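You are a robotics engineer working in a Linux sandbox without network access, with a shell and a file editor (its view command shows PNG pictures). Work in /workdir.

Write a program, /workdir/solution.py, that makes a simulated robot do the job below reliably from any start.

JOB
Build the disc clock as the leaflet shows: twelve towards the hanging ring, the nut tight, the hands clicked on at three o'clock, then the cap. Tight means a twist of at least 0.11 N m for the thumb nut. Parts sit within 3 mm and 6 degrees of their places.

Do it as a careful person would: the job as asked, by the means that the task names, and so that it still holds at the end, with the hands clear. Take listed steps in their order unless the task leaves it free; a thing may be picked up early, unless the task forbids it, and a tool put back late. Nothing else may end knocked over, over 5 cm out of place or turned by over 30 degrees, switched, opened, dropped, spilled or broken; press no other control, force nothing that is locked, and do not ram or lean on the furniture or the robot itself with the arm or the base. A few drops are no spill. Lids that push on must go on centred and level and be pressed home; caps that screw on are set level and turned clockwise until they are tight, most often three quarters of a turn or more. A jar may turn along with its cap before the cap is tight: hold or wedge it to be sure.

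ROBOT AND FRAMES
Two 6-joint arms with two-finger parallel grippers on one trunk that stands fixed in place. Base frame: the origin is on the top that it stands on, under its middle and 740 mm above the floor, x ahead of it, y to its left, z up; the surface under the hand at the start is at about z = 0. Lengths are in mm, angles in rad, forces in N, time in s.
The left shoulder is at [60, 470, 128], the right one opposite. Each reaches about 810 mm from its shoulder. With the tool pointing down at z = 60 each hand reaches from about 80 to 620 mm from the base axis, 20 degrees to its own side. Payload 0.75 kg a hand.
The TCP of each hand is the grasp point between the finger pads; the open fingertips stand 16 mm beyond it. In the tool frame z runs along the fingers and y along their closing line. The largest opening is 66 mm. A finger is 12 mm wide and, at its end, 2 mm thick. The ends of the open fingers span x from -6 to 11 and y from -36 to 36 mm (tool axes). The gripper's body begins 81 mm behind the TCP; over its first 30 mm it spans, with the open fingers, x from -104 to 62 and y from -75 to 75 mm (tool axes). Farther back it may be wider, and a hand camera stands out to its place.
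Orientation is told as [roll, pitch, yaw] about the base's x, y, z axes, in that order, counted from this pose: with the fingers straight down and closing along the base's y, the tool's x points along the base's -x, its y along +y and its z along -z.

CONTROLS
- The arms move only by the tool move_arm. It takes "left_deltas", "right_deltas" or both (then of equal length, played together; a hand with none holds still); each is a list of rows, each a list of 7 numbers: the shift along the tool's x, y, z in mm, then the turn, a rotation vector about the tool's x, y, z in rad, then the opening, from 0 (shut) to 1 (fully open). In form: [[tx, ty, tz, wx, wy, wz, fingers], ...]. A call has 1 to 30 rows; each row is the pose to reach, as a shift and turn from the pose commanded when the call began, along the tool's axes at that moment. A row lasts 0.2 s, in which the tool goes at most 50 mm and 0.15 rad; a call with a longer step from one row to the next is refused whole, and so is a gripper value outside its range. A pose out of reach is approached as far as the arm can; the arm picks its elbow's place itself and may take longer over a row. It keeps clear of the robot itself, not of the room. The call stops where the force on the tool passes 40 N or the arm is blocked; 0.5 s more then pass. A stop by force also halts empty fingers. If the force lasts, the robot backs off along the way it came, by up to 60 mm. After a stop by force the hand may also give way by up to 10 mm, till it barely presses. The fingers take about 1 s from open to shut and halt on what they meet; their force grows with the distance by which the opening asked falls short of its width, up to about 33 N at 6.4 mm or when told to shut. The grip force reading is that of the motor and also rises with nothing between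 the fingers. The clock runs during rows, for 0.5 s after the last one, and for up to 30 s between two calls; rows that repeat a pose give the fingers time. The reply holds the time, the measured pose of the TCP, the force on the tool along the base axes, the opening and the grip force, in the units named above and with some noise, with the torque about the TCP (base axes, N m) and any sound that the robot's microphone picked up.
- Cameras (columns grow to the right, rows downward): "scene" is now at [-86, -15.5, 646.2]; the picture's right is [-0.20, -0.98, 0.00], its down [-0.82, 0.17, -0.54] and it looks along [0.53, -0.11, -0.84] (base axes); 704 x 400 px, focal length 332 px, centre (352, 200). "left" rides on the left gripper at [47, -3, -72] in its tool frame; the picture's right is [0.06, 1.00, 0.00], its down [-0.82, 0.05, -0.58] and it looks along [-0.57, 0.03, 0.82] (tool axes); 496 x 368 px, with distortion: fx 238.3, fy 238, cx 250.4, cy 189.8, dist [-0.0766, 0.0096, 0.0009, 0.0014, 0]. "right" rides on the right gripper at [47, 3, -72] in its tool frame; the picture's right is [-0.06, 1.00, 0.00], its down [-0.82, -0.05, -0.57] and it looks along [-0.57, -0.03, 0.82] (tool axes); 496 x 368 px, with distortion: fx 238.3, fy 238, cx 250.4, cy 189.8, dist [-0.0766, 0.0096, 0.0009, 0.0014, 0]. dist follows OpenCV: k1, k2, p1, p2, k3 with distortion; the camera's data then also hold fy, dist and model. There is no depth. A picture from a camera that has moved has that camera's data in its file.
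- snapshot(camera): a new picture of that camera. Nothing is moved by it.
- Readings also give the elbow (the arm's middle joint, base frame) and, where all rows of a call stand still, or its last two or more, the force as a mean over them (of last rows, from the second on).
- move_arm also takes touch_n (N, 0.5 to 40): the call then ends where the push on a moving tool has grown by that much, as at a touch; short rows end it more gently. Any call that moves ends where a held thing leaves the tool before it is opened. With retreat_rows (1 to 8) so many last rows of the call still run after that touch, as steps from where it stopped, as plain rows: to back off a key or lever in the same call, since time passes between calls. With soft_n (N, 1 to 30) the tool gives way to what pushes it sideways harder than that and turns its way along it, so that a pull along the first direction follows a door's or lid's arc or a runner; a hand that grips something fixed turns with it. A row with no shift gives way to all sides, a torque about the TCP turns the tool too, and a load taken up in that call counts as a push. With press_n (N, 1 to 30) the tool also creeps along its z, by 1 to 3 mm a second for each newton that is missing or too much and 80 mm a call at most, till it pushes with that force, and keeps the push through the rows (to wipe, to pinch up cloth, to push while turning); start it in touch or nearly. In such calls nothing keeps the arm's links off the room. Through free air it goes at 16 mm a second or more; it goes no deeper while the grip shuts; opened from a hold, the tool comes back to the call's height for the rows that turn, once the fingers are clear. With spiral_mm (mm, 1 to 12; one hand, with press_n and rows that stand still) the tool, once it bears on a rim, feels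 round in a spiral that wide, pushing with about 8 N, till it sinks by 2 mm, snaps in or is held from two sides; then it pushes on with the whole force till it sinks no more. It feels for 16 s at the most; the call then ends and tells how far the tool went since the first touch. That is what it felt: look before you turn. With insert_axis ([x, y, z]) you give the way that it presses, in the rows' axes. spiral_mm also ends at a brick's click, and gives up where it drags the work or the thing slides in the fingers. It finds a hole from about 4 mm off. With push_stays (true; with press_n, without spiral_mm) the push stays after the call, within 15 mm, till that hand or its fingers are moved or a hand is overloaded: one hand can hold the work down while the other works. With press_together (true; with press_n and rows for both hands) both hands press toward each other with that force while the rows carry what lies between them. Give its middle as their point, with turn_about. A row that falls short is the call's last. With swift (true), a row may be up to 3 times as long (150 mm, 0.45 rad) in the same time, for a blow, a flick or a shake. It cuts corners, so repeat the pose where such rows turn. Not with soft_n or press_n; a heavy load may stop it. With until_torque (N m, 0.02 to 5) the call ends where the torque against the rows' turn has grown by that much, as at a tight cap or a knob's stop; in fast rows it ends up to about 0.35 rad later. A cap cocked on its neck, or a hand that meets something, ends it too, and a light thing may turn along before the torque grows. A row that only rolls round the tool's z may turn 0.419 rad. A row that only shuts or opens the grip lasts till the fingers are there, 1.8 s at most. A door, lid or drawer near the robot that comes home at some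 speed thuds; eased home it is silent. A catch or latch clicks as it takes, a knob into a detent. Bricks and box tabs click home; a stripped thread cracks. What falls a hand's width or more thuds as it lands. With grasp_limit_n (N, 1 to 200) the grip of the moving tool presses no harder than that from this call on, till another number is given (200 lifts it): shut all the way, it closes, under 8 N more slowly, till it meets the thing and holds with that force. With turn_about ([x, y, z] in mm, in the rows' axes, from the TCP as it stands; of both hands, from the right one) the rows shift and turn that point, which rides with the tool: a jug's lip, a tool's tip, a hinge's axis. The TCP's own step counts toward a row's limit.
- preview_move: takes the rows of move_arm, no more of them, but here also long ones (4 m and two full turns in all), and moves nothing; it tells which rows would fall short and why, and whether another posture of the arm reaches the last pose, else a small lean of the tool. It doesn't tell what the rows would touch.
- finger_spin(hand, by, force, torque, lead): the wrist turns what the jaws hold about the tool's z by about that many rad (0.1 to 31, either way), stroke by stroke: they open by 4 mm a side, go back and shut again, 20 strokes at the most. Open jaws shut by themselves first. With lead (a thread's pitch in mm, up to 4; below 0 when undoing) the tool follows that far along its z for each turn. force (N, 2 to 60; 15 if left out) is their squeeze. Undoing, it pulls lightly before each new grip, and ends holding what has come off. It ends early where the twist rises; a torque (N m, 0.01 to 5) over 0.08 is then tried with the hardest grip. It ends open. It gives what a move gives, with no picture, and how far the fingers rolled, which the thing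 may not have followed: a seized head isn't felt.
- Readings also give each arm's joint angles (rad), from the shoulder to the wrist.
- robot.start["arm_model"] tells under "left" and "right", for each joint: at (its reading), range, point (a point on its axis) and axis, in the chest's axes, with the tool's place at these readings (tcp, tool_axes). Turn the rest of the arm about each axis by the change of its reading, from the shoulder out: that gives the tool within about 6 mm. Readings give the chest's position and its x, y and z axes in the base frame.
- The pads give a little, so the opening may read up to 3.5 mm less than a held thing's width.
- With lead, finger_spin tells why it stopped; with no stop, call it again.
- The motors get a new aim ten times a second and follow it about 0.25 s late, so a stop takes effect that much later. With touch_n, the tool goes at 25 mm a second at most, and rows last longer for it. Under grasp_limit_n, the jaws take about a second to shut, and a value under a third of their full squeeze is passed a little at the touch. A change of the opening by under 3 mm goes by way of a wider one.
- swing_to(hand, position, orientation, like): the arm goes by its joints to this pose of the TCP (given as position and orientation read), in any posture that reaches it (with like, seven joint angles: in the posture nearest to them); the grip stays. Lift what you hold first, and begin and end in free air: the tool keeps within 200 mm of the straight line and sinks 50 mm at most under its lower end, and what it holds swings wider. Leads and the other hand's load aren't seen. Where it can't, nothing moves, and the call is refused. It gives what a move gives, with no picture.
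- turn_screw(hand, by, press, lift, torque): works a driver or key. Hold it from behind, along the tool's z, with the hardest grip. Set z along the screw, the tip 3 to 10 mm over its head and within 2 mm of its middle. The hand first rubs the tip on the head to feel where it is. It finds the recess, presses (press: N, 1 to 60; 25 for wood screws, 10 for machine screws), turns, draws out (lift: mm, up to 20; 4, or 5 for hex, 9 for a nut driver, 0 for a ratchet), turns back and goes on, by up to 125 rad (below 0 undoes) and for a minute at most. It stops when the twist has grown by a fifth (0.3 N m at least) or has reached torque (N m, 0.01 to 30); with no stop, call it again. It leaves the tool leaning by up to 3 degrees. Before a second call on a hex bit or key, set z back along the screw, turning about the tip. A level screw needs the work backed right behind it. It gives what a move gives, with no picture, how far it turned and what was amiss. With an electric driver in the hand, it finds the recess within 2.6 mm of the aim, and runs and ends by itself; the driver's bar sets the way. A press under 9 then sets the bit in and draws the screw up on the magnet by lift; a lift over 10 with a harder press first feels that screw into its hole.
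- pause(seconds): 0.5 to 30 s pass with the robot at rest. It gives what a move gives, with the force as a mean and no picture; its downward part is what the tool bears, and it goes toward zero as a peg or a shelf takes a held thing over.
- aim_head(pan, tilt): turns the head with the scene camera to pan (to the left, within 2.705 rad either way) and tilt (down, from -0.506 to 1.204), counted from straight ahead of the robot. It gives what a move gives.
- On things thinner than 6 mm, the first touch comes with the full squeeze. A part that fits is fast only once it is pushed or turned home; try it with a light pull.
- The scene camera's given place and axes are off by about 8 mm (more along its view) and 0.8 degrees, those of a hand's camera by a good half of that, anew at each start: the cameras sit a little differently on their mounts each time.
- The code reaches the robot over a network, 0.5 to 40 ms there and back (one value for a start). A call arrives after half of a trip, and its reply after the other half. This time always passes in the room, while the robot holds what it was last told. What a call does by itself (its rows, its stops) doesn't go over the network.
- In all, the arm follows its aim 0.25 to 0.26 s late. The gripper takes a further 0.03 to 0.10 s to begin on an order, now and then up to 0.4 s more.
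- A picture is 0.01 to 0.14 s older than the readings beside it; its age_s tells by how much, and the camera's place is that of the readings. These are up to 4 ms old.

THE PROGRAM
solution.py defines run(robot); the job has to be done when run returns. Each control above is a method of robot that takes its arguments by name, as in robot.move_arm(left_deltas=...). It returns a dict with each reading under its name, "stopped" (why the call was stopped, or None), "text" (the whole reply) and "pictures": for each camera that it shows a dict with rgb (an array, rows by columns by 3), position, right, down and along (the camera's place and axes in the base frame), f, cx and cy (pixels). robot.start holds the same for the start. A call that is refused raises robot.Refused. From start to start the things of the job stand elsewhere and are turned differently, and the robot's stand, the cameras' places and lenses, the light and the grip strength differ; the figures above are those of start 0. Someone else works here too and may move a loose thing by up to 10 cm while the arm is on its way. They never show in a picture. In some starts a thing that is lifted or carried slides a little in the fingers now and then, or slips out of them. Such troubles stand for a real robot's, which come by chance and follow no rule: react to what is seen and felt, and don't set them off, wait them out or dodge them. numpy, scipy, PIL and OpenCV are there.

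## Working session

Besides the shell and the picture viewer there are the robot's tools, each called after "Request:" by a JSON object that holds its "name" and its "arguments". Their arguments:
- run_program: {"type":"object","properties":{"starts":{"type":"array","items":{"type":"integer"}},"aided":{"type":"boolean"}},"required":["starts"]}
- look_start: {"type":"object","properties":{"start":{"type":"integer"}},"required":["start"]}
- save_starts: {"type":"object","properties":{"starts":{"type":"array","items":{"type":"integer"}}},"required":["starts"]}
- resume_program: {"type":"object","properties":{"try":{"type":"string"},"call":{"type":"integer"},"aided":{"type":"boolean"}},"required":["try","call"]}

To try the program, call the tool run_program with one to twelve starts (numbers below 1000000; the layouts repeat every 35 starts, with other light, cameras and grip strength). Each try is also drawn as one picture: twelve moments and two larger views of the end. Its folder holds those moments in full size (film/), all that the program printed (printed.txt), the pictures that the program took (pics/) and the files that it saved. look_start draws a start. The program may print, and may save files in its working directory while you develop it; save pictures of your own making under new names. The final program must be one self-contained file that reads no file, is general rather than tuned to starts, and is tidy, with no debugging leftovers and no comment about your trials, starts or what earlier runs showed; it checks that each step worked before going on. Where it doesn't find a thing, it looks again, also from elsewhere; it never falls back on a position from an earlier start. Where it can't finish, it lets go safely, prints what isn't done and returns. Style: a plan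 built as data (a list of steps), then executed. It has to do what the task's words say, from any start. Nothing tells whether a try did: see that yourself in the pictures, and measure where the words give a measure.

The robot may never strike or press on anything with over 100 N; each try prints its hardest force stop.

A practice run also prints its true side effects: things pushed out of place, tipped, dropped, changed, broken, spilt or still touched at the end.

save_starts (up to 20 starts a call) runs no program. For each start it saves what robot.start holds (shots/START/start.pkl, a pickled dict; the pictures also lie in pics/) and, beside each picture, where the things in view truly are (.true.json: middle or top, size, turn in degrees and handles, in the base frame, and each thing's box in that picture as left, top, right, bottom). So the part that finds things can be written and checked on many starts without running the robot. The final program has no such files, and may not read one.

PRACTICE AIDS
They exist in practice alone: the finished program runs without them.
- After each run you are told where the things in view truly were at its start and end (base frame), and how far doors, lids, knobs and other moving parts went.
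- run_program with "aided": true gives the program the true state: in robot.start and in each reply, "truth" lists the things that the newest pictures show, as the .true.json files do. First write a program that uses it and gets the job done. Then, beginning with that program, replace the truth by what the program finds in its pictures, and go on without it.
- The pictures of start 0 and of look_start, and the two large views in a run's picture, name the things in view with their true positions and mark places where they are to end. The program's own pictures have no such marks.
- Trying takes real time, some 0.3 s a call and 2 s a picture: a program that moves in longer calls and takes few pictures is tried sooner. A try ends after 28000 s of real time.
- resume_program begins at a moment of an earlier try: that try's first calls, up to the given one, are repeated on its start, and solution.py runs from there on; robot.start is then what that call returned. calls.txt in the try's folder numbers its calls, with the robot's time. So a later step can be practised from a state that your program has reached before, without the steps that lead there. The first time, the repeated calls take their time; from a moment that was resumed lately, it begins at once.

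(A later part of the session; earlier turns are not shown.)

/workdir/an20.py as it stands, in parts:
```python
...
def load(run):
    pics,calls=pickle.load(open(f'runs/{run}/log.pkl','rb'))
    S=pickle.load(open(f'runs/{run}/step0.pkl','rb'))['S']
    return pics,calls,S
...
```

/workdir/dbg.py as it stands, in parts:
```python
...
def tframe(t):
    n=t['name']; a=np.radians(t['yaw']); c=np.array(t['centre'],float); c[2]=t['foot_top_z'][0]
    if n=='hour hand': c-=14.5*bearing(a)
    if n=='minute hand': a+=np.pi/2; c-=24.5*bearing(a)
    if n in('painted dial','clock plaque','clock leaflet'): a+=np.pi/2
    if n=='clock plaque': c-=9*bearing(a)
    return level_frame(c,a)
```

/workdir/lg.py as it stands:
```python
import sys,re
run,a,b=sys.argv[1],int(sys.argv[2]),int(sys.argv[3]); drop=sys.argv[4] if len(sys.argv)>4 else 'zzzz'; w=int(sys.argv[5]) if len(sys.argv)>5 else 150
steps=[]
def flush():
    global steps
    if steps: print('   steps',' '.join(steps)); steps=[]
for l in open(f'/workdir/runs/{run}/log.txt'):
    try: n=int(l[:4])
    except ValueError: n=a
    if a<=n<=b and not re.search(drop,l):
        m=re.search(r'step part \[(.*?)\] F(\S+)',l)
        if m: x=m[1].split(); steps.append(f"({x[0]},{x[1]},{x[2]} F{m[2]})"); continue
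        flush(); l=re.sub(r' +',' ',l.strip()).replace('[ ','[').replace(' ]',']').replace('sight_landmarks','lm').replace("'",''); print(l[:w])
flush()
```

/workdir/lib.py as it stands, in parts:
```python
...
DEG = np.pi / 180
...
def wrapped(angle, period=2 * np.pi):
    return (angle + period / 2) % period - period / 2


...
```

```bash
cd /workdir && cat > yaws.py <<'E'
import pickle,sys,devrun
from dbg import tframe
from lib import *
run,a,b=sys.argv[1],int(sys.argv[2]),int(sys.argv[3])
P,calls=pickle.load(open(f'/workdir/runs/{run}/log.pkl','rb'))
last=None
for p in P:
    if a<=p.n<=b:
        T=p.truth; pl=T['clock plaque']
        def y(n): return f"{wrapped((T[n]['yaw']-pl['yaw'])*DEG)/DEG:5.0f}" if n in T else '    -'
        nut=T.get('thumb nut')
        print(p.n,'plaque',tframe(pl)[:2,3].round(),pl['yaw'],'dial',y('painted dial'),'washer',y('brass washer'),'spacer',y('rubber spacer'),'nut',y('thumb nut'),nut and nut['foot_top_z'])
E
python3 yaws.py 030_start1 260 430; echo; python3 yaws.py 030_start4 200 335; echo;  python3 yaws.py 030_start26 196 325; echo;  python3 yaws.py 030_start31 202 372
```

```text
260 plaque [161.  57.] -179.0 dial     0 washer   143 spacer    32 nut  -135 [9.0, 18.0]
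262 plaque [161.  57.] -179.0 dial     0 washer   143 spacer    32 nut  -135 [9.0, 18.0]
264 plaque [161.  57.] -179.0 dial     0 washer   143 spacer    32 nut  -135 [9.0, 18.0]
272 plaque [161.  57.] -179.0 dial     0 washer   143 spacer    32 nut  -135 [26.0, 36.0]
275 plaque [161.  57.] -179.0 dial     0 washer   143 spacer    32 nut    61 [87.0, 97.0]
299 plaque [161.  57.] -179.0 dial    -1 washer   143 spacer    31 nut   152 [47.0, 56.0]
310 plaque [161.  57.] -179.0 dial    -1 washer   142 spacer    31 nut   152 [46.0, 55.0]
313 plaque [161.  57.] -179.0 dial    -1 washer   142 spacer    31 nut   152 [46.0, 55.0]
327 plaque [160.  53.] 179.0 dial   -17 washer   118 spacer    26 nut   -96 [46.0, 55.0]
359 plaque [159.  53.] 179.0 dial   -17 washer   118 spacer    26 nut  -146 [45.0, 54.0]
367 plaque [158.  50.] 178.0 dial   -17 washer   118 spacer    26 nut   -55 [44.0, 53.0]
375 plaque [157.  49.] 178.0 dial   -17 washer   118 spacer    26 nut    34 [43.0, 52.0]
383 plaque [156.  47.] 177.0 dial   -16 washer   119 spacer    26 nut   123 [43.0, 52.0]
391 plaque [154.  45.] 177.0 dial   -17 washer   118 spacer    26 nut  -149 [42.0, 51.0]
399 plaque [154.  43.] 176.0 dial   -17 washer   118 spacer    26 nut   -65 [41.0, 50.0]
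408 plaque [153.  41.] 177.0 dial   -17 washer   118 spacer    25 nut    57 [40.0, 49.0]
430 plaque [153.  40.] 177.0 dial   -18 washer   117 spacer    25 nut    50 [40.0, 49.0]

200 plaque [168.  27.] -79.0 dial    -1 washer    75 spacer   -85 nut   -81 [9.0, 18.0]
202 plaque [168.  27.] -79.0 dial    -1 washer    75 spacer   -85 nut   -81 [9.0, 18.0]
204 plaque [168.  27.] -79.0 dial    -1 washer    75 spacer   -85 nut   -81 [9.0, 18.0]
212 plaque [168.  27.] -79.0 dial    -1 washer    75 spacer   -85 nut   -82 [27.0, 36.0]
215 plaque [168.  27.] -79.0 dial    -1 washer    75 spacer   -85 nut   137 [90.0, 99.0]
240 plaque [168.  26.] -79.0 dial    -1 washer    75 spacer   -85 nut  -139 [47.0, 56.0]
243 plaque [168.  26.] -79.0 dial    -1 washer    75 spacer   -85 nut  -139 [47.0, 56.0]
255 plaque [165.  24.] -81.0 dial    -1 washer    75 spacer   -85 nut   -49 [46.0, 55.0]
263 plaque [164.  21.] -82.0 dial    -1 washer    75 spacer   -84 nut    44 [45.0, 54.0]
271 plaque [162.  20.] -82.0 dial    -1 washer    75 spacer   -84 nut   134 [44.0, 53.0]
279 plaque [162.  18.] -83.0 dial    -1 washer    76 spacer   -84 nut  -134 [43.0, 52.0]
287 plaque [160.  15.] -84.0 dial     0 washer    76 spacer   -84 nut   -43 [42.0, 51.0]
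295 plaque [158.  13.] -84.0 dial    -1 washer    75 spacer   -84 nut    47 [41.0, 50.0]
303 plaque [156.  11.] -85.0 dial    -1 washer    75 spacer   -84 nut   138 [40.0, 49.0]
311 plaque [156.  10.] -85.0 dial    -1 washer    75 spacer   -85 nut    88 [40.0, 49.0]
333 plaque [156.   8.] -86.0 dial    -4 washer    71 spacer   -86 nut    70 [40.0, 49.0]
335 plaque [156.   8.] -86.0 dial    -4 washer    71 spacer   -86 nut    70 [40.0, 49.0]

196 plaque [210.  67.] -175.0 dial     0 washer   141 spacer  -143 nut    85 [9.0, 18.0]
198 plaque [210.  67.] -175.0 dial     0 washer   141 spacer  -143 nut    85 [9.0, 18.0]
200 plaque [210.  67.] -175.0 dial     0 washer   141 spacer  -143 nut    85 [9.0, 18.0]
208 plaque [210.  67.] -175.0 dial     0 washer   141 spacer  -143 nut    85 [27.0, 36.0]
211 plaque [210.  67.] -175.0 dial     0 washer   141 spacer  -143 nut   -76 [86.0, 95.0]
234 plaque [209.  64.] -176.0 dial     0 washer   141 spacer  -143 nut    10 [46.0, 55.0]
242 plaque [209.  64.] -176.0 dial     0 washer   141 spacer  -143 nut    10 [46.0, 55.0]
245 plaque [209.  64.] -176.0 dial     0 washer   141 spacer  -143 nut    10 [46.0, 55.0]
256 plaque [206.  59.] -176.0 dial    -1 washer   141 spacer  -144 nut    99 [45.0, 54.0]
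264 plaque [203.  56.] -178.0 dial     0 washer   141 spacer  -143 nut  -169 [44.0, 53.0]
272 plaque [201.  51.] -178.0 dial    -1 washer   141 spacer  -144 nut   -79 [44.0, 53.0]
280 plaque [198.  48.] -179.0 dial     0 washer   141 spacer  -143 nut    12 [43.0, 52.0]
288 plaque [196.  45.] 180.0 dial    -1 washer   141 spacer  -144 nut   104 [42.0, 51.0]
296 plaque [193.  41.] 178.0 dial     0 washer   141 spacer  -143 nut  -164 [41.0, 50.0]
305 plaque [190.  38.] 178.0 dial    -1 washer   140 spacer  -144 nut   -70 [40.0, 49.0]
325 plaque [189.  37.] 178.0 dial    -1 washer   140 spacer  -144 nut   -77 [40.0, 49.0]

202 plaque [162.  69.] -81.0 dial     0 washer    53 spacer   -93 nut    -9 [9.0, 18.0]
204 plaque [162.  69.] -81.0 dial     0 washer    53 spacer   -93 nut    -9 [9.0, 18.0]
206 plaque [162.  69.] -81.0 dial     0 washer    53 spacer   -93 nut    -9 [9.0, 18.0]
213 plaque [162.  69.] -81.0 dial     0 washer    53 spacer   -93 nut    -9 [27.0, 36.0]
216 plaque [162.  69.] -81.0 dial     0 washer    53 spacer   -93 nut  -165 [88.0, 97.0]
238 plaque [162.  67.] -81.0 dial    -1 washer    52 spacer   -94 nut   -77 [47.0, 56.0]
246 plaque [162.  67.] -81.0 dial     0 washer    52 spacer   -94 nut   -77 [46.0, 55.0]
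249 plaque [162.  67.] -81.0 dial     0 washer    52 spacer   -94 nut   -77 [46.0, 55.0]
260 plaque [161.  63.] -83.0 dial     0 washer    50 spacer   -93 nut  -122 [46.0, 55.0]
291 plaque [161.  63.] -83.0 dial     0 washer    50 spacer   -93 nut  -173 [46.0, 55.0]
299 plaque [159.  64.] -83.0 dial     0 washer    50 spacer   -93 nut   -77 [45.0, 54.0]
307 plaque [158.  63.] -83.0 dial     0 washer    50 spacer   -94 nut    17 [44.0, 53.0]
315 plaque [155.  63.] -83.0 dial     0 washer    50 spacer   -94 nut   109 [43.0, 52.0]
323 plaque [152.  61.] -84.0 dial    -1 washer    50 spacer   -94 nut  -159 [42.0, 51.0]
331 plaque [150.  60.] -85.0 dial     0 washer    50 spacer   -94 nut   -68 [41.0, 50.0]
339 plaque [149.  58.] -86.0 dial     0 washer    50 spacer   -93 nut    23 [40.0, 49.0]
347 plaque [146.  55.] -87.0 dial     0 washer    50 spacer   -94 nut  -166 [40.0, 49.0]
372 plaque [144.  52.] -89.0 dial    -1 washer    48 spacer   -94 nut  -176 [40.0, 49.0]
```

```bash
cd /workdir && for r in 26 4 31; do echo == $r; grep -v "search\|sight_l\| fit " runs/030_start$r/log.txt | grep -B2 -A1 "heard: .*pop" | sed 's/  */ /g' | cut -c1-150; done; echo; python3 lg.py 030_start31 441 500 'search|sight_l|travel| fit |push 0|grip 3|go err' 170 | cut -c1-300
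```

```text
== 26
 225 step part [-0.4 0.3 53.5] F1.1 T0.03 w22.3
 226 step part [-0.8 -0.6 48.9] F0.9 T0.03 w22.3
 227 !! heard: pop
 227 step part [-0.9 -0.5 46.7] F2.4 T0.07 w22.3
--
 419 push 7 part [-1. 1.2 72. ] F8.6 T0.01 w12.0
 420 push 10 part [-1.3 1. 72. ] F13.4 T-0.02 w12.0
 421 !! heard: snap, pop
 421 push 13 part [-0.9 -0.7 68. ] F13.1 T-0.02 w12.0
== 4
 434 !! heard: snap
 434 push 13 part [-0.5 -1.8 68.2] F15.4 T0.00 w11.9
 435 !! heard: pop
 435 push 0 tip [-0.1 0.1 71. ] F0.3 T-0.02 w11.9
== 31
 230 step part [-0.1 0.2 49.9] F0.8 T0.04 w22.4
 231 step part [-0.5 -0.5 47.1] F2.0 T0.03 w22.4
 232 !! heard: pop
 232 push 4 tip [-1.1 -1.4 48.3] F2.7 T-0.01 w22.4
--
 467 push 7 part [-3.6 1.3 60.7] F7.9 T0.00 w12.0
 468 push 10 part [-3.8 1.4 60.6] F11.0 T0.02 w12.0
 469 !! heard: pop
 469 push 13 part [-3.9 1.8 60.3] F15.8 T0.04 w12.0
--
 497 press_on > dial
 498 travel right [147.3 53.7 74.2] J5 0.64 err [ 2.6 -2. 1.1] clr 64 w37.6
 500 !! heard: pop
 502 land [ 7. -2.2 -7.7] tip [ 9. -0. 44.5] F0.4 T-0.03 w37.8

441 inspect minute hand [0.6 -0.1 -0.2] y0.1 t0.2 <[142.5 48.1 60.] y2 t0> <[143. 48.7 0.] y2 t0>
441 ===== 15 press the cap on
443 locate cap [184.6 -140.7 8.8] y-0.0 t0.5 <[182. -144. 9.] y-80 t0> probe 1.00
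443 pick_up > cap
445 locate cap [184.6 -140.7 8.6] y-0.0 t0.8 <[182. -144. 9.] y-80 t0> probe 1.00
448 land [-0.6 -0.5 -0.2] tip [186.9 -141.2 26.9] F0.4 T-0.02 w27.6
450 come_down err [-0.3 0.3 -0.5] tip [187.3 -140.5 11.2] F1.0 T-0.01 w27.6
451 grip 0 tip [187. -140.5 11.1] F2.8 T-0.05 w12.0
453 check_hold > was [2.7 0. 18.5] y179.9 t0.7 truth-in-tool [5.6 -3.1 17.5] <[182. -142. 27.] y-80 t0>
453 check_hold [2.7 -0.1 18.9] y179.9 t1.1 w12.0
453 put_on > cap
455 check_hold > was [2.7 -0.1 18.9] y179.9 t1.1 truth-in-tool [6.6 2.2 18.] <[141. 48. 87.] y-3 t1>
455 check_hold [8.1 -1. 25.6] y179.7 t6.1 w12.0
461 land [-0.5 1.1 -2.3] part [-0.4 1.6 74.6] F0.5 T0.02 w12.0
461 lower > cap
   steps (-0.6,0.4,75. F-0.4) (-0.5,1.9,73.2 F1.1) (-0.8,0.4,69.8 F0.2)
465 push 3 part [-1.1 0.5 67.9] F0.1 T0.03 w12.0
466 push 5 part [-3.5 0.7 61.4] F-0.1 T-0.03 w12.0
467 push 7 part [-3.6 1.3 60.7] F7.9 T0.00 w12.0
468 push 10 part [-3.8 1.4 60.6] F11.0 T0.02 w12.0
469 !! heard: pop
469 push 13 part [-3.9 1.8 60.3] F15.8 T0.04 w12.0
471 grip 23.0 tip [-1.7 11.6 69.2] F0.7 T0.02 w22.8
474 inspect cap None <[132. 83. 36.] y3 t90> <[143. 48.7 0.] y2 t0>
474 TROUBLE the cap is not in its place
476 inspect cap None <[132. 83. 36.] y3 t90> <[143. 48.7 0.] y2 t0>
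480 locate cap [134.5 87. 38.3] y-0.0 t0.4 <[132. 83. 36.] y3 t90> probe 1.00
480 pick_up > cap
482 locate cap None <[132. 83. 36.] y3 t90>
482 TROUBLE the cap is no longer where it was seen
485 inspect cap [-3.1 -0.1 -2.6] y0.0 t0.1 <[132. 83. 36.] y3 t90> <[143. 48.7 0.] y2 t0>
485 press_on > dial
490 land [7.6 -3.6 -6.1] tip [9.7 -1.4 46.1] F1.4 T-0.02 w37.8
491 !! heard: snap
491 come_down err [7.4 -2.9 1.2] tip [9.6 -0.8 39.4] F12.2 T0.13 w37.4
495 inspect cap None <[129. 79. 36.] y3 t90> <[145. 45.7 0.] y2 t0>
495 TROUBLE the cap is not in its place
497 inspect cap [-0.8 -2.3 -2.2] y-0.0 t0.6 <[129. 79. 36.] y3 t90> <[145. 45.7 0.] y2 t0>
497 press_on > dial
500 !! heard: pop
```

```bash
cd /workdir && python3 lg.py 030_start26 325 445 'search|sight_l|travel| fit |push 0|grip|go err|locate|pick_up|put_on|come_down' 150 | cut -c1-300;  python3 lg.py 030_start4 333 440 'search|sight_l|travel| fit |push 0|grip|go err|locate|pick_up|put_on|come_down' 150 | cut -c1-300
```

```text
325 inspect dial [-0.4 -0.5 0.1] y-0.7 t0.4 <[189. 38. 37.] y-93 t0> <[189.3 37. 0.] y-92 t0>
325 ===== 13 click the hour hand on at three
331 land [0.1 -1.5 -0.4] tip [139.1 -153.6 31.] F-0.1 T0.04 w30.0
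336 check_hold > was [3.6 -0.1 18.8] y0.0 t1.4 truth-in-tool [3.8 4. 17.] <[134.7 -155.5 34.] y-89 t1>
336 check_hold [2.5 -0.2 17.9] y0.0 t1.7 w13.9
338 check_hold > was [2.5 -0.2 17.9] y0.0 t1.7 truth-in-tool [9.3 -1. 18.2] <[187.5 39.5 87.] y178 t2>
338 check_hold [2.6 -0.2 17.5] y-0.0 t1.6 w13.9
341 land [-0.3 -0.9 -1.] part [-0.1 -0.4 76.] F0.1 T0.02 w13.9
341 lower > hour hand
   steps (-0.2,0.3,75.7 F0.9) (-0.6,-1.2,70. F-0.4) (-0.4,-0.3,67. F1.0) (-0.1,0.5,66.4 F1.4) (-0.,0.9,64.6 F2.0) (-0.,0.5,61.5 F1.1) (-0.,-0.,59.2 F2.0) (-0.1,-0.3,57.4 F1.6) (-0.1,-0.2,55.9 F1.8) (-0.,-0.2,53. F1.9)
352 !! heard: snap
   steps (-0.,-0.5,51.5 F6.3)
357 inspect hour hand [0.4 0.3 1.4] y-0.2 t0.6 <[189.5 36.5 51.] y178 t0> <[188.3 36. 0.] y-92 t0>
357 ===== 14 click the minute hand on at twelve
365 land [-0.1 -1.6 -0.6] tip [120.7 -102.1 30.3] F0.6 T0.00 w29.8
370 check_hold > was [3. -0. 18.] y-0.2 t0.8 truth-in-tool [-1.9 2.2 17.2] <[118.5 -102.6 33.] y-1 t1>
370 check_hold [2.5 -0.1 18.1] y1.5 t0.9 w13.9
372 check_hold > was [2.5 -0.1 18.1] y1.5 t0.9 truth-in-tool [2.7 6.5 17.1] <[188.9 37.5 86.] y-92 t1>
372 check_hold [2.6 -0.1 17.9] y1.6 t0.5 w13.9
378 land [0.3 -0.8 -0.2] part [0.4 -0.3 76.8] F-0.2 T0.05 w13.9
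378 lower > minute hand
   steps (-0.1,-0.7,73.5 F-0.5) (-0.1,-0.3,73. F-0.2) (-0.3,0.9,70.4 F1.0) (-0.1,0.9,69.2 F1.8) (-0.4,1.1,67.2 F2.0) (-0.1,1.2,65.6 F2.2) (-0.2,0.9,62.6 F1.9) (0.1,1.2,60.5 F3.0)
387 !! heard: snap
387 push 3 part [-0. 1. 59.7] F5.2 T0.06 w13.9
392 inspect minute hand [0.7 -0.2 1.1] y0.1 t0.4 <[188.9 36.5 60.] y-92 t0> <[188.3 36. 0.] y-92 t0>
392 ===== 15 press the cap on
398 land [-0.5 -0.1 -0.4] tip [180.8 -208.1 26.8] F0.3 T0.02 w27.5
404 check_hold > was [2.3 -0. 19.1] y-164.3 t0.3 truth-in-tool [5.4 -0.2 18.6] <[176. -210. 26.] y-123 t1>
404 check_hold [1.6 -0. 19.] y-164.3 t0.2 w12.0
406 check_hold > was [1.6 -0. 19.] y-164.3 t0.2 truth-in-tool [4.8 6.2 18.4] <[186. 37. 87.] y-65 t1>
406 check_hold [1.8 -0.1 18.7] y-164.3 t0.4 w12.0
412 land [-1. -0.6 1.1] part [-0.8 -0.2 78.1] F-0.1 T-0.03 w12.0
412 lower > cap
   steps (-0.5,0.6,77.7 F0.6) (-0.6,0.3,74.5 F0.3) (-0.4,1.3,72.5 F2.4) (-0.4,1.9,72.1 F8.8)
417 push 3 part [-0.6 2. 72.2] F4.8 T0.02 w12.0
418 push 5 part [-0.7 1.7 72.1] F6.8 T0.03 w12.0
419 push 7 part [-1. 1.2 72.] F8.6 T0.01 w12.0
420 push 10 part [-1.3 1. 72.] F13.4 T-0.02 w12.0
421 !! heard: snap, pop
421 push 13 part [-0.9 -0.7 68.] F13.1 T-0.02 w12.0
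426 inspect cap [1.1 -0.4 1.1] y0.0 t0.2 <[188. 35. 69.] y-65 t0> <[188.3 35. 0.] y-92 t0>
426 press_on > dial
431 land [-8.6 5.3 15.2] tip [-6.4 7.4 67.4] F23.1 T-0.14 w37.8
433 push 3 tip [-6.2 7.7 67.6] F20.7 T-0.16 w37.8
434 push 5 tip [-6.4 7.2 67.5] F21.6 T-0.07 w37.6
435 push 7 tip [-6.4 7.2 67.3] F25.4 T-0.06 w37.6
436 push 10 tip [-6.4 7.2 67.2] F27.7 T-0.09 w37.6
437 push 13 tip [-6.3 7.1 67.1] F30.6 T-0.06 w37.6
441 inspect cap [-0.2 0.1 0.8] y0.0 t0.5 <[188. 36. 70.] y-65 t0> <[188.3 36. 0.] y-92 t0>
441 press_on > cap
333 inspect dial [-0.7 -0.5 -0.1] y-4.0 t0.2 <[155. 8. 37.] y0 t0> <[156. 8.4 0.] y4 t0>
333 ===== 13 click the hour hand on at three
340 land [-0.3 -0.7 0.1] tip [140.2 -176.6 31.7] F0.3 T-0.01 w29.9
346 check_hold > was [2.9 0. 17.8] y-0.2 t0.8 truth-in-tool [4.4 2. 18.4] <[139. -180.5 35.] y-90 t1>
346 check_hold [2.9 -0.1 17.7] y-0.1 t1.1 w13.9
348 check_hold > was [2.9 -0.1 17.7] y-0.1 t1.1 truth-in-tool [3.8 3.1 17.9] <[156.7 9.4 87.] y-85 t1>
348 check_hold [3.3 -0.2 17.1] y-0.0 t0.6 w13.9
356 land [0.1 -0.7 -2.1] part [0.2 -0.2 74.9] F0.2 T0.02 w13.9
356 lower > hour hand
   steps (0.2,-0.3,72.9 F-0.1) (0.2,0.3,71.7 F0.8) (0.2,0.4,67.9 F1.3) (0.2,0.5,65.5 F0.9) (0.3,0.6,62.2 F1.2) (0.3,0.2,60.1 F1.5) (-0.1,-0.2,57.4 F1.3) (0.2,0.,55.6 F1.4)
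365 !! heard: snap
   steps (-0.1,-0.4,51.5 F2.8)
369 inspect hour hand [0.9 -0. 2.2] y0.3 t0.3 <[156. 9.5 51.] y-86 t0> <[156. 8.4 0.] y4 t0>
369 ===== 14 click the minute hand on at twelve
377 land [0.6 -1.1 -0.9] tip [129.4 -125.2 29.7] F0.1 T0.02 w29.8
382 check_hold > was [3.5 0.1 17.8] y179.9 t1.5 truth-in-tool [7.6 -2.2 16.8] <[121.5 -126.4 34.] y1 t0>
382 check_hold [3.6 0.1 17.4] y179.6 t1.4 w13.9
384 check_hold > was [3.6 0.1 17.4] y179.6 t1.4 truth-in-tool [7.6 -1.2 16.4] <[156.6 8.3 87.] y4 t1>
384 check_hold [3.5 0.1 17.4] y179.6 t1.4 w13.9
390 land [-0.5 -1.7 -1.2] part [-0.4 -1.2 75.8] F-0.5 T0.00 w13.9
390 lower > minute hand
   steps (-0.2,0.4,76. F1.0) (-0.4,-0.1,71.8 F1.0) (0.4,0.4,69. F1.6) (0.5,0.7,67.5 F1.7) (0.3,0.8,64.5 F1.6) (0.4,0.4,62. F1.2) (0.4,0.6,60. F2.4)
398 !! heard: snap
398 push 3 part [0.6 0.3 59.1] F5.8 T0.03 w13.9
403 inspect minute hand [0.4 -0.2 -0.1] y-0.0 t0.4 <[154.6 9.3 60.] y4 t0> <[156. 8.4 0.] y4 t0>
403 ===== 15 press the cap on
411 land [-0.9 -2.3 -1.2] tip [179.9 -212.3 25.9] F-0.1 T0.00 w28.1
416 check_hold > was [3.2 0. 19.1] y165.0 t0.6 truth-in-tool [5.2 -2.4 17.7] <[175. -211. 27.] y11 t0>
416 check_hold [2.6 -0.1 18.9] y165.0 t0.4 w11.9
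418 check_hold > was [2.6 -0.1 18.9] y165.0 t0.4 truth-in-tool [6. 1.9 17.3] <[156. 7. 87.] y105 t0>
418 check_hold [2.8 -0.1 18.5] y165.0 t0.3 w11.9
426 land [0.8 -1.9 -1.6] part [0.9 -1.4 75.4] F-0.2 T0.00 w11.9
426 lower > cap
   steps (1.3,-0.3,75.3 F0.9) (1.1,-0.5,73.2 F1.1) (1.1,-0.4,71.8 F7.9)
430 push 3 part [0.9 -1.1 72.] F4.8 T0.04 w11.9
431 push 5 part [0.5 -1.4 71.8] F7.1 T-0.03 w11.9
432 push 7 part [-0.1 -1.6 71.7] F11.0 T0.01 w11.9
433 push 10 part [-0.2 -1.5 71.6] F15.6 T-0.02 w11.9
434 !! heard: snap
434 push 13 part [-0.5 -1.8 68.2] F15.4 T0.00 w11.9
435 !! heard: pop
439 inspect cap [-0.6 -1.1 1.8] y0.0 t0.6 <[155. 6. 69.] y105 t0> <[155. 7.4 0.] y4 t0>
439 press_on > dial
```

```bash
cd /workdir && cat pv.py && python3 pv.py 030_start31:453,455+030_start26:404,406+030_start4:415,417 3 170,130,340,300 1 3; grep " fit " runs/030_start31/log.txt | awk '$1>=453 && $1<=455'; grep "check_hold >" runs/030_start26/log.txt runs/030_start4/log.txt | tail -20 | cut -c1-60
```

```text
"""pv.py run n[,n..] [scale] [x0,y0,x1,y1] [gamma] [cols]: logged pictures with their fits"""
import sys,pickle,numpy as np,cv2
from dbg import *
def main(items,sc=2,box=None,gamma=1,cols=2,dots=True):
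    ims=[];cache={}
    for run,n in items:
        if run not in cache: cache[run]=pickle.load(open(f'/workdir/runs/{run}/log.pkl','rb'))[0]
        p=[p for p in cache[run] if p.n==n][-1]
        im=show(p,None,sc,None,gamma,mask=False)
        if dots:
            for (f,fr,q),c in zip(p.fits,[(0,255,0),(0,0,255),(255,255,0),(255,0,255)]*3):
                for a in f: cv2.circle(im,tuple(int(v) for v in (a+.5)*sc),1,c,-1)
        if box: im=im[int(box[1]*sc):int(box[3]*sc),int(box[0]*sc):int(box[2]*sc)]
        ims.append(label(im,f'{run} #{n}'))
    tile(ims,cols)
if __name__=='__main__':
    a=sys.argv; items=[(x.split(':')[0],int(n)) for x in a[1].split('+') for n in x.split(':')[1].split(',')]
    main(items,float(a[2]) if len(a)>2 else 1.5,[int(v) for v in a[3].split(',')] if len(a)>3 and a[3]!='-' else None,float(a[4]) if len(a)>4 else 1,int(a[5]) if len(a)>5 else 2,len(a)<7)
 453   fit #453 [ 2.7 -0.1 18.9] y179.9 t1.1 q0.64 s0
 453   fit #453 [ 4.2  0.  19.4] y179.9 t26.4 q0.64 s0
 455   fit #455 [ 2.9 -0.2 18.9] y179.8 t1.2 q0.44 s0
 455   fit #455 [ 8.1 -1.  25.6] y179.7 t6.1 q0.76 s1
runs/030_start26/log.txt: 370  check_hold > was [ 3. -0. 18.
runs/030_start26/log.txt: 372  check_hold > was [ 2.5 -0.1 1
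runs/030_start26/log.txt: 404  check_hold > was [ 2.3 -0.  1
runs/030_start26/log.txt: 406  check_hold > was [ 1.6 -0.  1
runs/030_start4/log.txt:  35  check_hold > was [ 3.7  0.  25
runs/030_start4/log.txt:  37  check_hold > was [ 3.6 -0.2 25
runs/030_start4/log.txt:  72  check_hold > was [ 2.2  0.  17
runs/030_start4/log.txt:  75  check_hold > was [ 1.8 -0.2 16
runs/030_start4/log.txt: 118  check_hold > was [  4.1 -50.  
runs/030_start4/log.txt: 120  check_hold > was [  4.2 -50.3 
runs/030_start4/log.txt: 167  check_hold > was [ 3.   0.  14
runs/030_start4/log.txt: 169  check_hold > was [ 2.3 -0.2 13
runs/030_start4/log.txt: 212  check_hold > was [-0.7 -0.  17
runs/030_start4/log.txt: 215  check_hold > was [-1.1 -0.2 17
runs/030_start4/log.txt: 346  check_hold > was [ 2.9  0.  17
runs/030_start4/log.txt: 348  check_hold > was [ 2.9 -0.1 17
runs/030_start4/log.txt: 382  check_hold > was [ 3.5  0.1 17
runs/030_start4/log.txt: 384  check_hold > was [ 3.6  0.1 17
runs/030_start4/log.txt: 416  check_hold > was [ 3.2  0.  19
runs/030_start4/log.txt: 418  check_hold > was [ 2.6 -0.1 18Traceback (most recent call last):
  File "/workdir/pv.py", line 18, in <module>
    main(items,float(a[2]) if len(a)>2 else 1.5,[int(v) for v in a[3].split(',')] if len(a)>3 and a[3]!='-' else None,float(a[4]) if len(a)>4 else 1,int(a[5]) if len(a)>5 else 2,len(a)<7)
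    ~~~~^^^^^^^^^^^^^^^^^^^^^^^^^^^^^^^^^^^^^^^^^^^^^^^^^^^^^^^^^^^^^^^^^^^^^^^^^^^^^^^^^^^^^^^^^^^^^^^^^^^^^^^^^^^^^^^^^^^^^^^^^^^^^^^^^^^^^^^^^^^^^^^^^^^^^^^^^^^^^^^^^^^^^^^^^^^^^^^^^^^
  File "/workdir/pv.py", line 8, in main
    p=[p for p in cache[run] if p.n==n][-1]
      ~~~~~~~~~~~~~~~~~~~~~~~~~~~~~~~~~^^^^
IndexError: list index out of range
```

```bash
cd /workdir && python3 pv.py 030_start31:453,455+030_start26:404,406+030_start4:416,418 4 205,150,305,250 1 3
```

```text
(no output)
```

View /workdir/tmp/a.png

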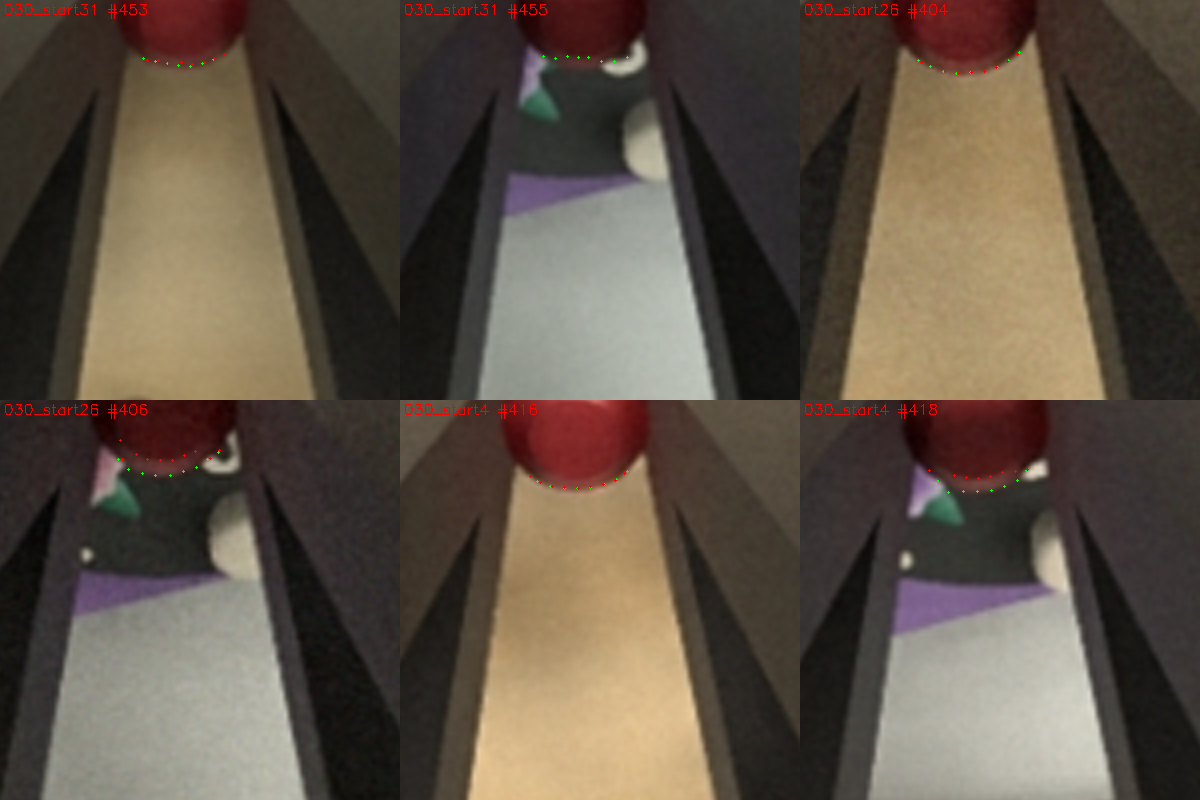

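```bash
cd /workdir && python3 pv.py 030_start31:453,455+030_start26:404,406+030_start4:416,418 5 210,105,290,185 0.7 3
```

```text
(no output)
```

View /workdir/tmp/a.png

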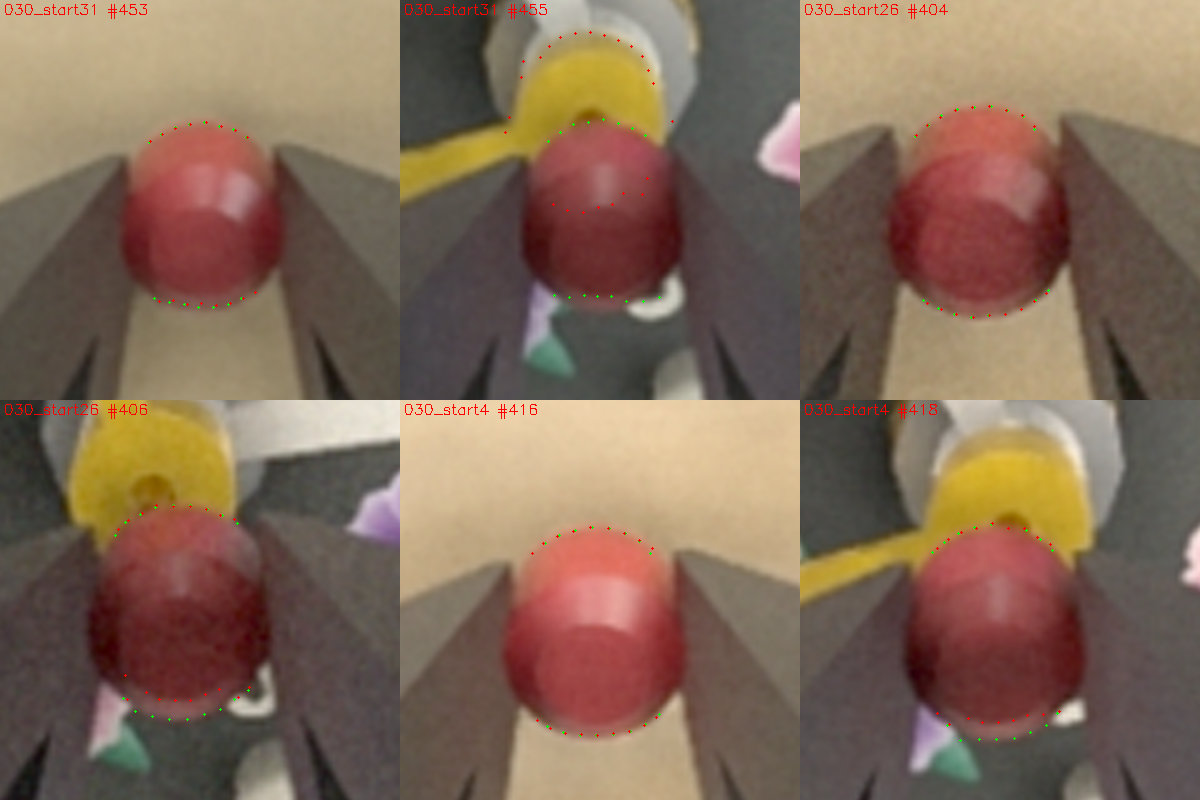

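```bash
cd /workdir
python3 lg.py 030_start18 23 125 'sight_l|push 0|grip [1-9]|go err' 170 | cut -c1-250
```

```text
23 ===== 4 find the hanging ring
23 ===== 5 press the movement into the plaque
23 search #4 0.92[48. -276.]
24 travel right [48.5 -284. 104.2] J5 0.07 err [3.3 2.5 -2.1] clr 68 w66.0
25 search #25 0.89[50. -274.]
25 fit #25 [49.3 -276. 8.9] y33.5 t1.2 q0.84 s1
25 locate movement [49.3 -276. 8.9] y33.5 t1.2 <[47. -277. 9.] y-57 t0> probe 0.95
25 pick_up > movement
26 travel right [47.5 -273.4 63.4] J5 -0.42 err [-0.3 -1.4 -2.1] clr 70 w66.0
27 fit #27 [48.7 -275.6 9.] y33.6 t0.3 q0.81 s0
27 locate movement [48.7 -275.6 9.] y33.6 t0.3 <[47. -277. 9.] y-57 t0> probe 0.93
30 land [-0.1 -2.7 0.3] tip [46.9 -275.8 39.7] F-0.2 T-0.04 w66.0
32 come_down err [-0.3 -2.1 -0.3] tip [46.7 -275.3 19.1] F1.3 T0.04 w66.0
33 grip 0 tip [46.7 -275.2 19.] F2.5 T0.01 w54.9
34 !! stopped in row 6 (right hand): the held thing left the tool; the commanded pose is now the measured one
34 TROUBLE the right arm was stopped (stopped in row 6 (right hand): the held thing left the tool; the commanded pose is now the measured one)
34 lay_down > movement
35 travel right [48.7 -275.6 114.] J5 -0.41 err [0.7 -1. 1.1] clr 67 w2.0
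36 TROUBLE the movement slipped out of the fingers
37 travel right [280. -330. 220.] J5 0.66 err [-2.7 1.8 -3.2] clr 110 w66.0
38 search #38 0.96[56. -308.] 0.40[-40. -432.]
39 travel right [56.2 -316. 104.2] J5 0.10 err [-0.6 0. -4.2] clr 35 w66.0
40 search #40 0.96[58. -310.]
40 fit #40 [57.9 -308.3 4.3] y82.7 t10.1 q0.85 s2
40 locate movement [57.9 -308.3 4.3] y82.7 t10.1 <[55. -315. 0.] y-98 t11> probe 0.99
40 pick_up > movement
41 travel right [57. -314.8 58.5] J5 0.30 err [3.3 1. 1.2] clr 12 w66.0
42 fit #42 [58. -308.5 4.4] y82.5 t10.6 q0.91 s1
42 locate movement [58. -308.5 4.4] y82.5 t10.6 <[55. -315. 0.] y-98 t11> probe 0.99
45 land [0.3 -0.7 -1.3] tip [57.9 -311.8 33.6] F0.9 T0.00 w66.0
47 come_down err [0.1 -1.5 -0.3] tip [58.3 -308.8 15.1] F0.9 T0.04 w66.0
48 grip 0 tip [58.2 -309.4 14.3] F0.5 T0.02 w54.9
50 check_hold > was [1.7 0. 26.5] y179.9 t0.4 truth-in-tool [9.4 2. 29.5] <[55. -316. 17.] y-98 t11>
50 fit #50 [1.2 0.1 25.7] y-179.9 t0.3 q0.92 s1
50 check_hold [1.2 0.1 25.7] y-179.9 t0.3 w54.9
50 put_on > movement
51 travel right [150.7 24.3 100.] J5 -0.07 err [1.9 0.4 4.6] clr 49 w54.9
52 check_hold > was [1.2 0.1 25.7] y-179.9 t0.3 truth-in-tool [4.2 -1.1 26.1] <[153. 21. 79.] y-92 t1>
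52 fit #52 [1.2 0.1 25.7] y-179.9 t0.4 q0.94 s0
52 check_hold [1.2 0.1 25.7] y-179.9 t0.4 w54.9
60 land [-3.7 -0.9 1.9] part [-3.5 0.1 25.9] F6.7 T0.04 w6.2
60 lower > movement
60 TROUBLE the movement slipped out of the fingers
64 travel right [151.7 8.2 114.] J5 -0.15 err [3.2 -0.1 -2.6] clr 56 w65.9
65 fit #65 [147.8 26.5 15.4] y-1.2 t8.0 q0.88 s27
65 inspect movement [-0.3 4. 3.4] y1.2 t8.0 <[148. 19. 12.] y-92 t9> <[148. 20.5 0.] y-3 t0>
65 pick_up > movement
66 travel right [147.6 22. 69.8] J5 -0.08 err [1.6 -0.4 -0.2] clr 47 w65.9
67 fit #67 [147.9 26.7 16.] y-1.4 t8.7 q0.91 s0
67 locate movement [147.9 26.7 16.] y-1.4 t8.7 <[148. 19. 12.] y-92 t9> probe 0.99
70 land [1.7 -1.2 -0.9] tip [1.7 1.1 45.7] F0.3 T0.01 w65.9
72 come_down err [2.2 -0.3 -0.3] tip [2.3 5.1 26.6] F1.3 T0.01 w65.9
73 grip 0 tip [1.4 5.1 26.7] F2.6 T0.03 w54.9
75 check_hold > was [2.7 0. 26.3] y-90.2 t0.2 truth-in-tool [10.6 0.2 28.9] <[147. 17. 25.] y-92 t8>
75 fit #75 [3.4 0. 26.1] y-89.1 t0.2 q0.93 s0
75 check_hold [3.4 0. 26.1] y-89.1 t0.2 w54.9
75 put_on > movement
76 travel right [148. 26. 100.] J5 -0.06 err [2.2 1.3 -1.8] clr 46 w54.9
77 check_hold > was [3.4 0. 26.1] y-89.1 t0.2 truth-in-tool [6.3 -0.7 26.3] <[150. 21. 72.] y-93 t0>
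77 fit #77 [3.4 -0. 26.1] y-89.1 t0.2 q0.96 s0
77 check_hold [3.4 -0. 26.1] y-89.1 t0.2 w54.9
80 land [-0.2 -2.1 -2.1] part [-0. -1. 21.9] F0.1 T0.01 w54.9
80 lower > movement
   steps (-0.2,-2.1,19. F-0.2) (-0.1,-0.9,18.1 F0.5) (-0.2,0.2,16.5 F0.8) (-0.3,-0.3,13.3 F1.6)
85 !! heard: snap
   steps (0.1,0.2,11.9 F4.3)
89 travel right [148.9 7.6 114.] J5 -0.16 err [-1.1 -0.9 -0.7] clr 48 w66.0
90 fit #90 [147.5 21.2 13.] y-2.3 t0.5 q0.96 s1
90 inspect movement [-0. -0.8 1.] y-0.0 t0.5 <[149. 19. 12.] y-93 t0> <[149. 19.5 0.] y-3 t0>
90 ===== 6 put the spacer on
90 search #4 0.82[32. -75.]
91 travel right [79.3 -92.6 100.] J5 1.97 err [0.5 0.4 -0.4] clr 28 w66.0
92 search #92 0.56[40. -75.]
92 fit #92 [31.6 -74.9 -0.] y-0.0 t0.1 q0.67 s0
92 locate spacer [31.6 -74.9 -0.] y-0.0 t0.1 <[33. -77. -3.] y112 t29> probe 0.39
92 pick_up > spacer
94 !! right hand out of reach, approached as far as the arm can: row 15 (row 15: the arm would meet the robots body; short by 14.0 mm and 0.035 rad)
94 travel right [30.1 -72.3 38.] J5 -0.34 err [11.4 -12.6 77.5] clr -3 w47.0
95 fit #95 [36.2 -76.9 8.8] y2.8 t29.3 q0.79 s2
95 locate spacer [36.2 -76.9 8.8] y2.8 t29.3 <[33. -77. -3.] y112 t29> probe 0.54
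96 !! right hand out of reach, approached as far as the arm can: row 1 (row 1: the arm would meet the robots body; short by 36.0 mm and 0.035 rad)
97 !! right hand out of reach, approached as far as the arm can: row 1 (row 1: the arm would meet the robots body; short by 23.0 mm and 0.017 rad)
98 !! right hand out of reach, approached as far as the arm can: row 1 (row 1: the arm would meet the robots body; short by 26.0 mm and 0.035 rad)
99 land [9.1 -20.4 93.3] tip [42.1 -93.9 115.6] F-0.7 T0.06 w47.0
104 come_down err [11.7 -17.5 86.5] tip [44.8 -92.7 96.9] F2.9 T-0.17 w47.0
105 grip 0 tip [44.5 -93.3 95.6] F2.1 T-0.12 w0.0
105 TROUBLE the fingers did not get hold of the spacer
107 travel right [280. -330. 220.] J5 0.64 err [-7.4 -11.8 56.1] clr 121 w66.0
108 search #108 0.80[32. -75.] 0.70[222. -255.]
109 travel right [79.3 -92.6 100.] J5 1.97 err [-3. -1. 22.6] clr 28 w66.0
110 search #110 0.72[40. -75.]
110 fit #110 [34.8 -77.7 6.1] y2.7 t23.8 q0.52 s1
110 locate spacer None <[33. -77. -3.] y112 t29>
111 travel right [222.5 -255. 100.] J5 0.09 err [-2.9 0.1 7.8] clr 69 w66.0
112 search #112 0.90[220. -250.]
112 fit #112 [218.1 -254.3 8.4] y0.0 t0.2 q0.25 s3
112 locate spacer None <[33. -77. -3.] y112 t29>
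113 travel right [137.4 -196.9 150.] J5 0.08 err [3.3 -1. 2.4] clr 143 w66.0
114 search #114 0.74[188. -58.] 0.70[132. 65.] 0.69[220. -250.]
115 travel right [187.5 -57.5 100.] J5 0.09 err [-1.1 0.2 4.2] clr 94 w66.0
116 search #116 0.36[218. -60.]
116 fit #116 [179.3 -57.5 4.9] y0.2 t18.7 q0.21 s1
116 locate spacer None <[33. -77. -3.] y112 t29>
117 travel right [132.5 65. 110.] J5 0.09 err [-1.5 -0.4 0.1] clr 42 w66.0
118 search #118 0.45[132. 48.]
118 fit #118 [134.7 37.2 20.1] y0.0 t0.4 q0.19 s1
118 locate spacer None <[33. -77. -3.] y112 t29>
119 travel right [220. -250. 100.] J5 0.09 err [-2.3 -1.1 -1.3] clr 70 w66.0
120 search #120 0.90[220. -248.]
120 fit #120 [218.8 -254.3 8.8] y-0.0 t0.3 q0.19 s1
120 locate spacer None <[33. -77. -3.] y112 t29>
121 travel right [144.3 1.9 150.] J5 0.09 err [1.8 1.2 1.] clr 40 w66.0
122 search #122 0.67[132. 48.] 0.66[170. 42.] 0.38[172. 2.]
123 travel right [132.5 47.5 118.] J5 0.09 err [1.2 0.5 0.5] clr 34 w66.0
124 search #124 0.47[132. 48.]
124 fit #124 [135.7 44.9 20.] y-0.0 t0.1 q0.18 s1
124 locate spacer None <[33. -77. -3.] y112 t29>
125 travel right [170. 42.5 118.] J5 0.09 err [1.3 0.7 2.] clr 68 w66.0
File "/workdir/devrun.py", line 113, in main
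if t: raise t
^^^^^^^
File "/workdir/lib.py", line 1728, in perform
action(builder, *arguments)
~~~~~~^^^^^^^^^^^^^^^^^^^^^
File "/workdir/lib.py", line 1496, in mount
self.pick_up(arm, part, *((place, picture) if place is not None else self.find(arm, part)))
~~~~~~~~~~~~^^^^^^^^^^^^^^^^^^^^^^^^^^^^^^^^^^^^^^^^^^^^^^^^^^^^^^^^^^^^^^^^^^^^^^^^^^^^^^^
File "/workdir/devrun.py", line 35, in g
try: r=f(self,*a,**k)
~^^^^^^^^^^^^^
File "/workdir/lib.py", line 1414, in pick_up
raise Trouble(f"the fingers did not get hold of the {part.name}")
lib.Trouble: the fingers did not get hold of the spacer
```

```bash
cd /workdir && python3 lg.py 030_start23 220 267 'sight_l|push 0|grip [1-9]|go err|travel|locate' 120 | cut -c1-120 | head -60; python3 pv.py 030_start18:92,95+030_start23:4,228 1.3 - 1 2
```

```text
220 fit #220 [159.9 45.4 40.4] y11.6 t0.5 q0.68 s1
220 inspect washer [0.2 -1.2 2.2] y-0.0 t0.5 <[158. 47. 38.] y-31 t0> <[158.2 47.1 0.] y12 t0>
220 ===== 10 start the nut on its thread
220 search #4 0.76[89. -184.]
223 search #222 0.80[88. -178.]
223 fit #222 [84.8 -177.9 9.1] y0.0 t0.6 q0.14 s2
225 search #225 0.65[89. -184.] 0.64[210. 44.]
228 search #227 0.82[88. -179.]
228 fit #227 [86.4 -176.6 9.4] y0.0 t0.4 q0.20 s3
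230 search #230 0.60[200. 46.]
230 fit #230 [196.6 47.4 37.9] y-0.0 t0.3 q0.32 s0
232 search #232 0.77[84. -178.] 0.57[122. 88.] 0.57[90. -209.]
234 search #234 0.56[146. 84.]
234 fit #234 [152.5 77.4 37.9] y0.0 t0.1 q0.35 s0
237 search #236 0.60[94. -188.]
237 fit #236 [85.7 -176.7 9.2] y0.0 t0.5 q0.11 s2
239 search #239 0.57[120. 58.] 0.55[202. 78.] 0.54[186. 16.]
241 search #241 0.55[125. 54.]
241 fit #241 [128.6 61.9 38.6] y-0.0 t0.7 q0.31 s1
243 search #243 0.54[186. 82.]
243 fit #243 [180.5 76.5 38.7] y-0.0 t0.7 q0.46 s1
245 search #245 0.55[182. 18.]
245 fit #245 [191.2 23.4 38.4] y-0.0 t0.4 q0.49 s0
247 search #247 0.50[101. -298.] 0.48[227. 76.] 0.44[194. 103.]
249 search #249 0.82[90. -178.] 0.52[140. 90.] 0.50[84. -209.]
251 search #251 0.55[144. 82.]
251 fit #251 [151. 76.6 38.1] y-0.0 t0.5 q0.37 s0
254 search #253 0.56[95. -186.]
254 fit #253 [86.7 -180.2 8.5] y-0.0 t0.5 q0.15 s2
256 search #256 0.34[226. -266.] 0.34[254. -224.] 0.33[222. -212.]
259 search #259 0.73[89. -184.] 0.63[208. 46.] 0.60[194. 82.]
261 search #261 0.59[198. 49.]
261 fit #261 [194.2 48.9 37.9] y-0.0 t0.4 q0.42 s0
263 search #263 0.54[184. 82.]
263 fit #263 [179.7 78.1 37.9] y0.0 t0.3 q0.52 s0
265 search #265 0.72[89. -184.] 0.61[209. 44.] 0.58[194. 80.]
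267 search #267 0.73[89. -184.] 0.62[208. 44.] 0.58[194. 80.]
267 TROUBLE the nut is not to be found
File "/workdir/devrun.py", line 113, in main
if t: raise t
^^^^^^^
File "/workdir/lib.py", line 1728, in perform
action(builder, *arguments)
~~~~~~^^^^^^^^^^^^^^^^^^^^^
File "/workdir/lib.py", line 1496, in mount
self.pick_up(arm, part, *((place, picture) if place is not None else self.find(arm, part)))
~~~~~~~~~^^^^^^^^^^^
File "/workdir/lib.py", line 1296, in find
raise Trouble(f"the {part.name} is not to be found")
lib.Trouble: the nut is not to be found
```

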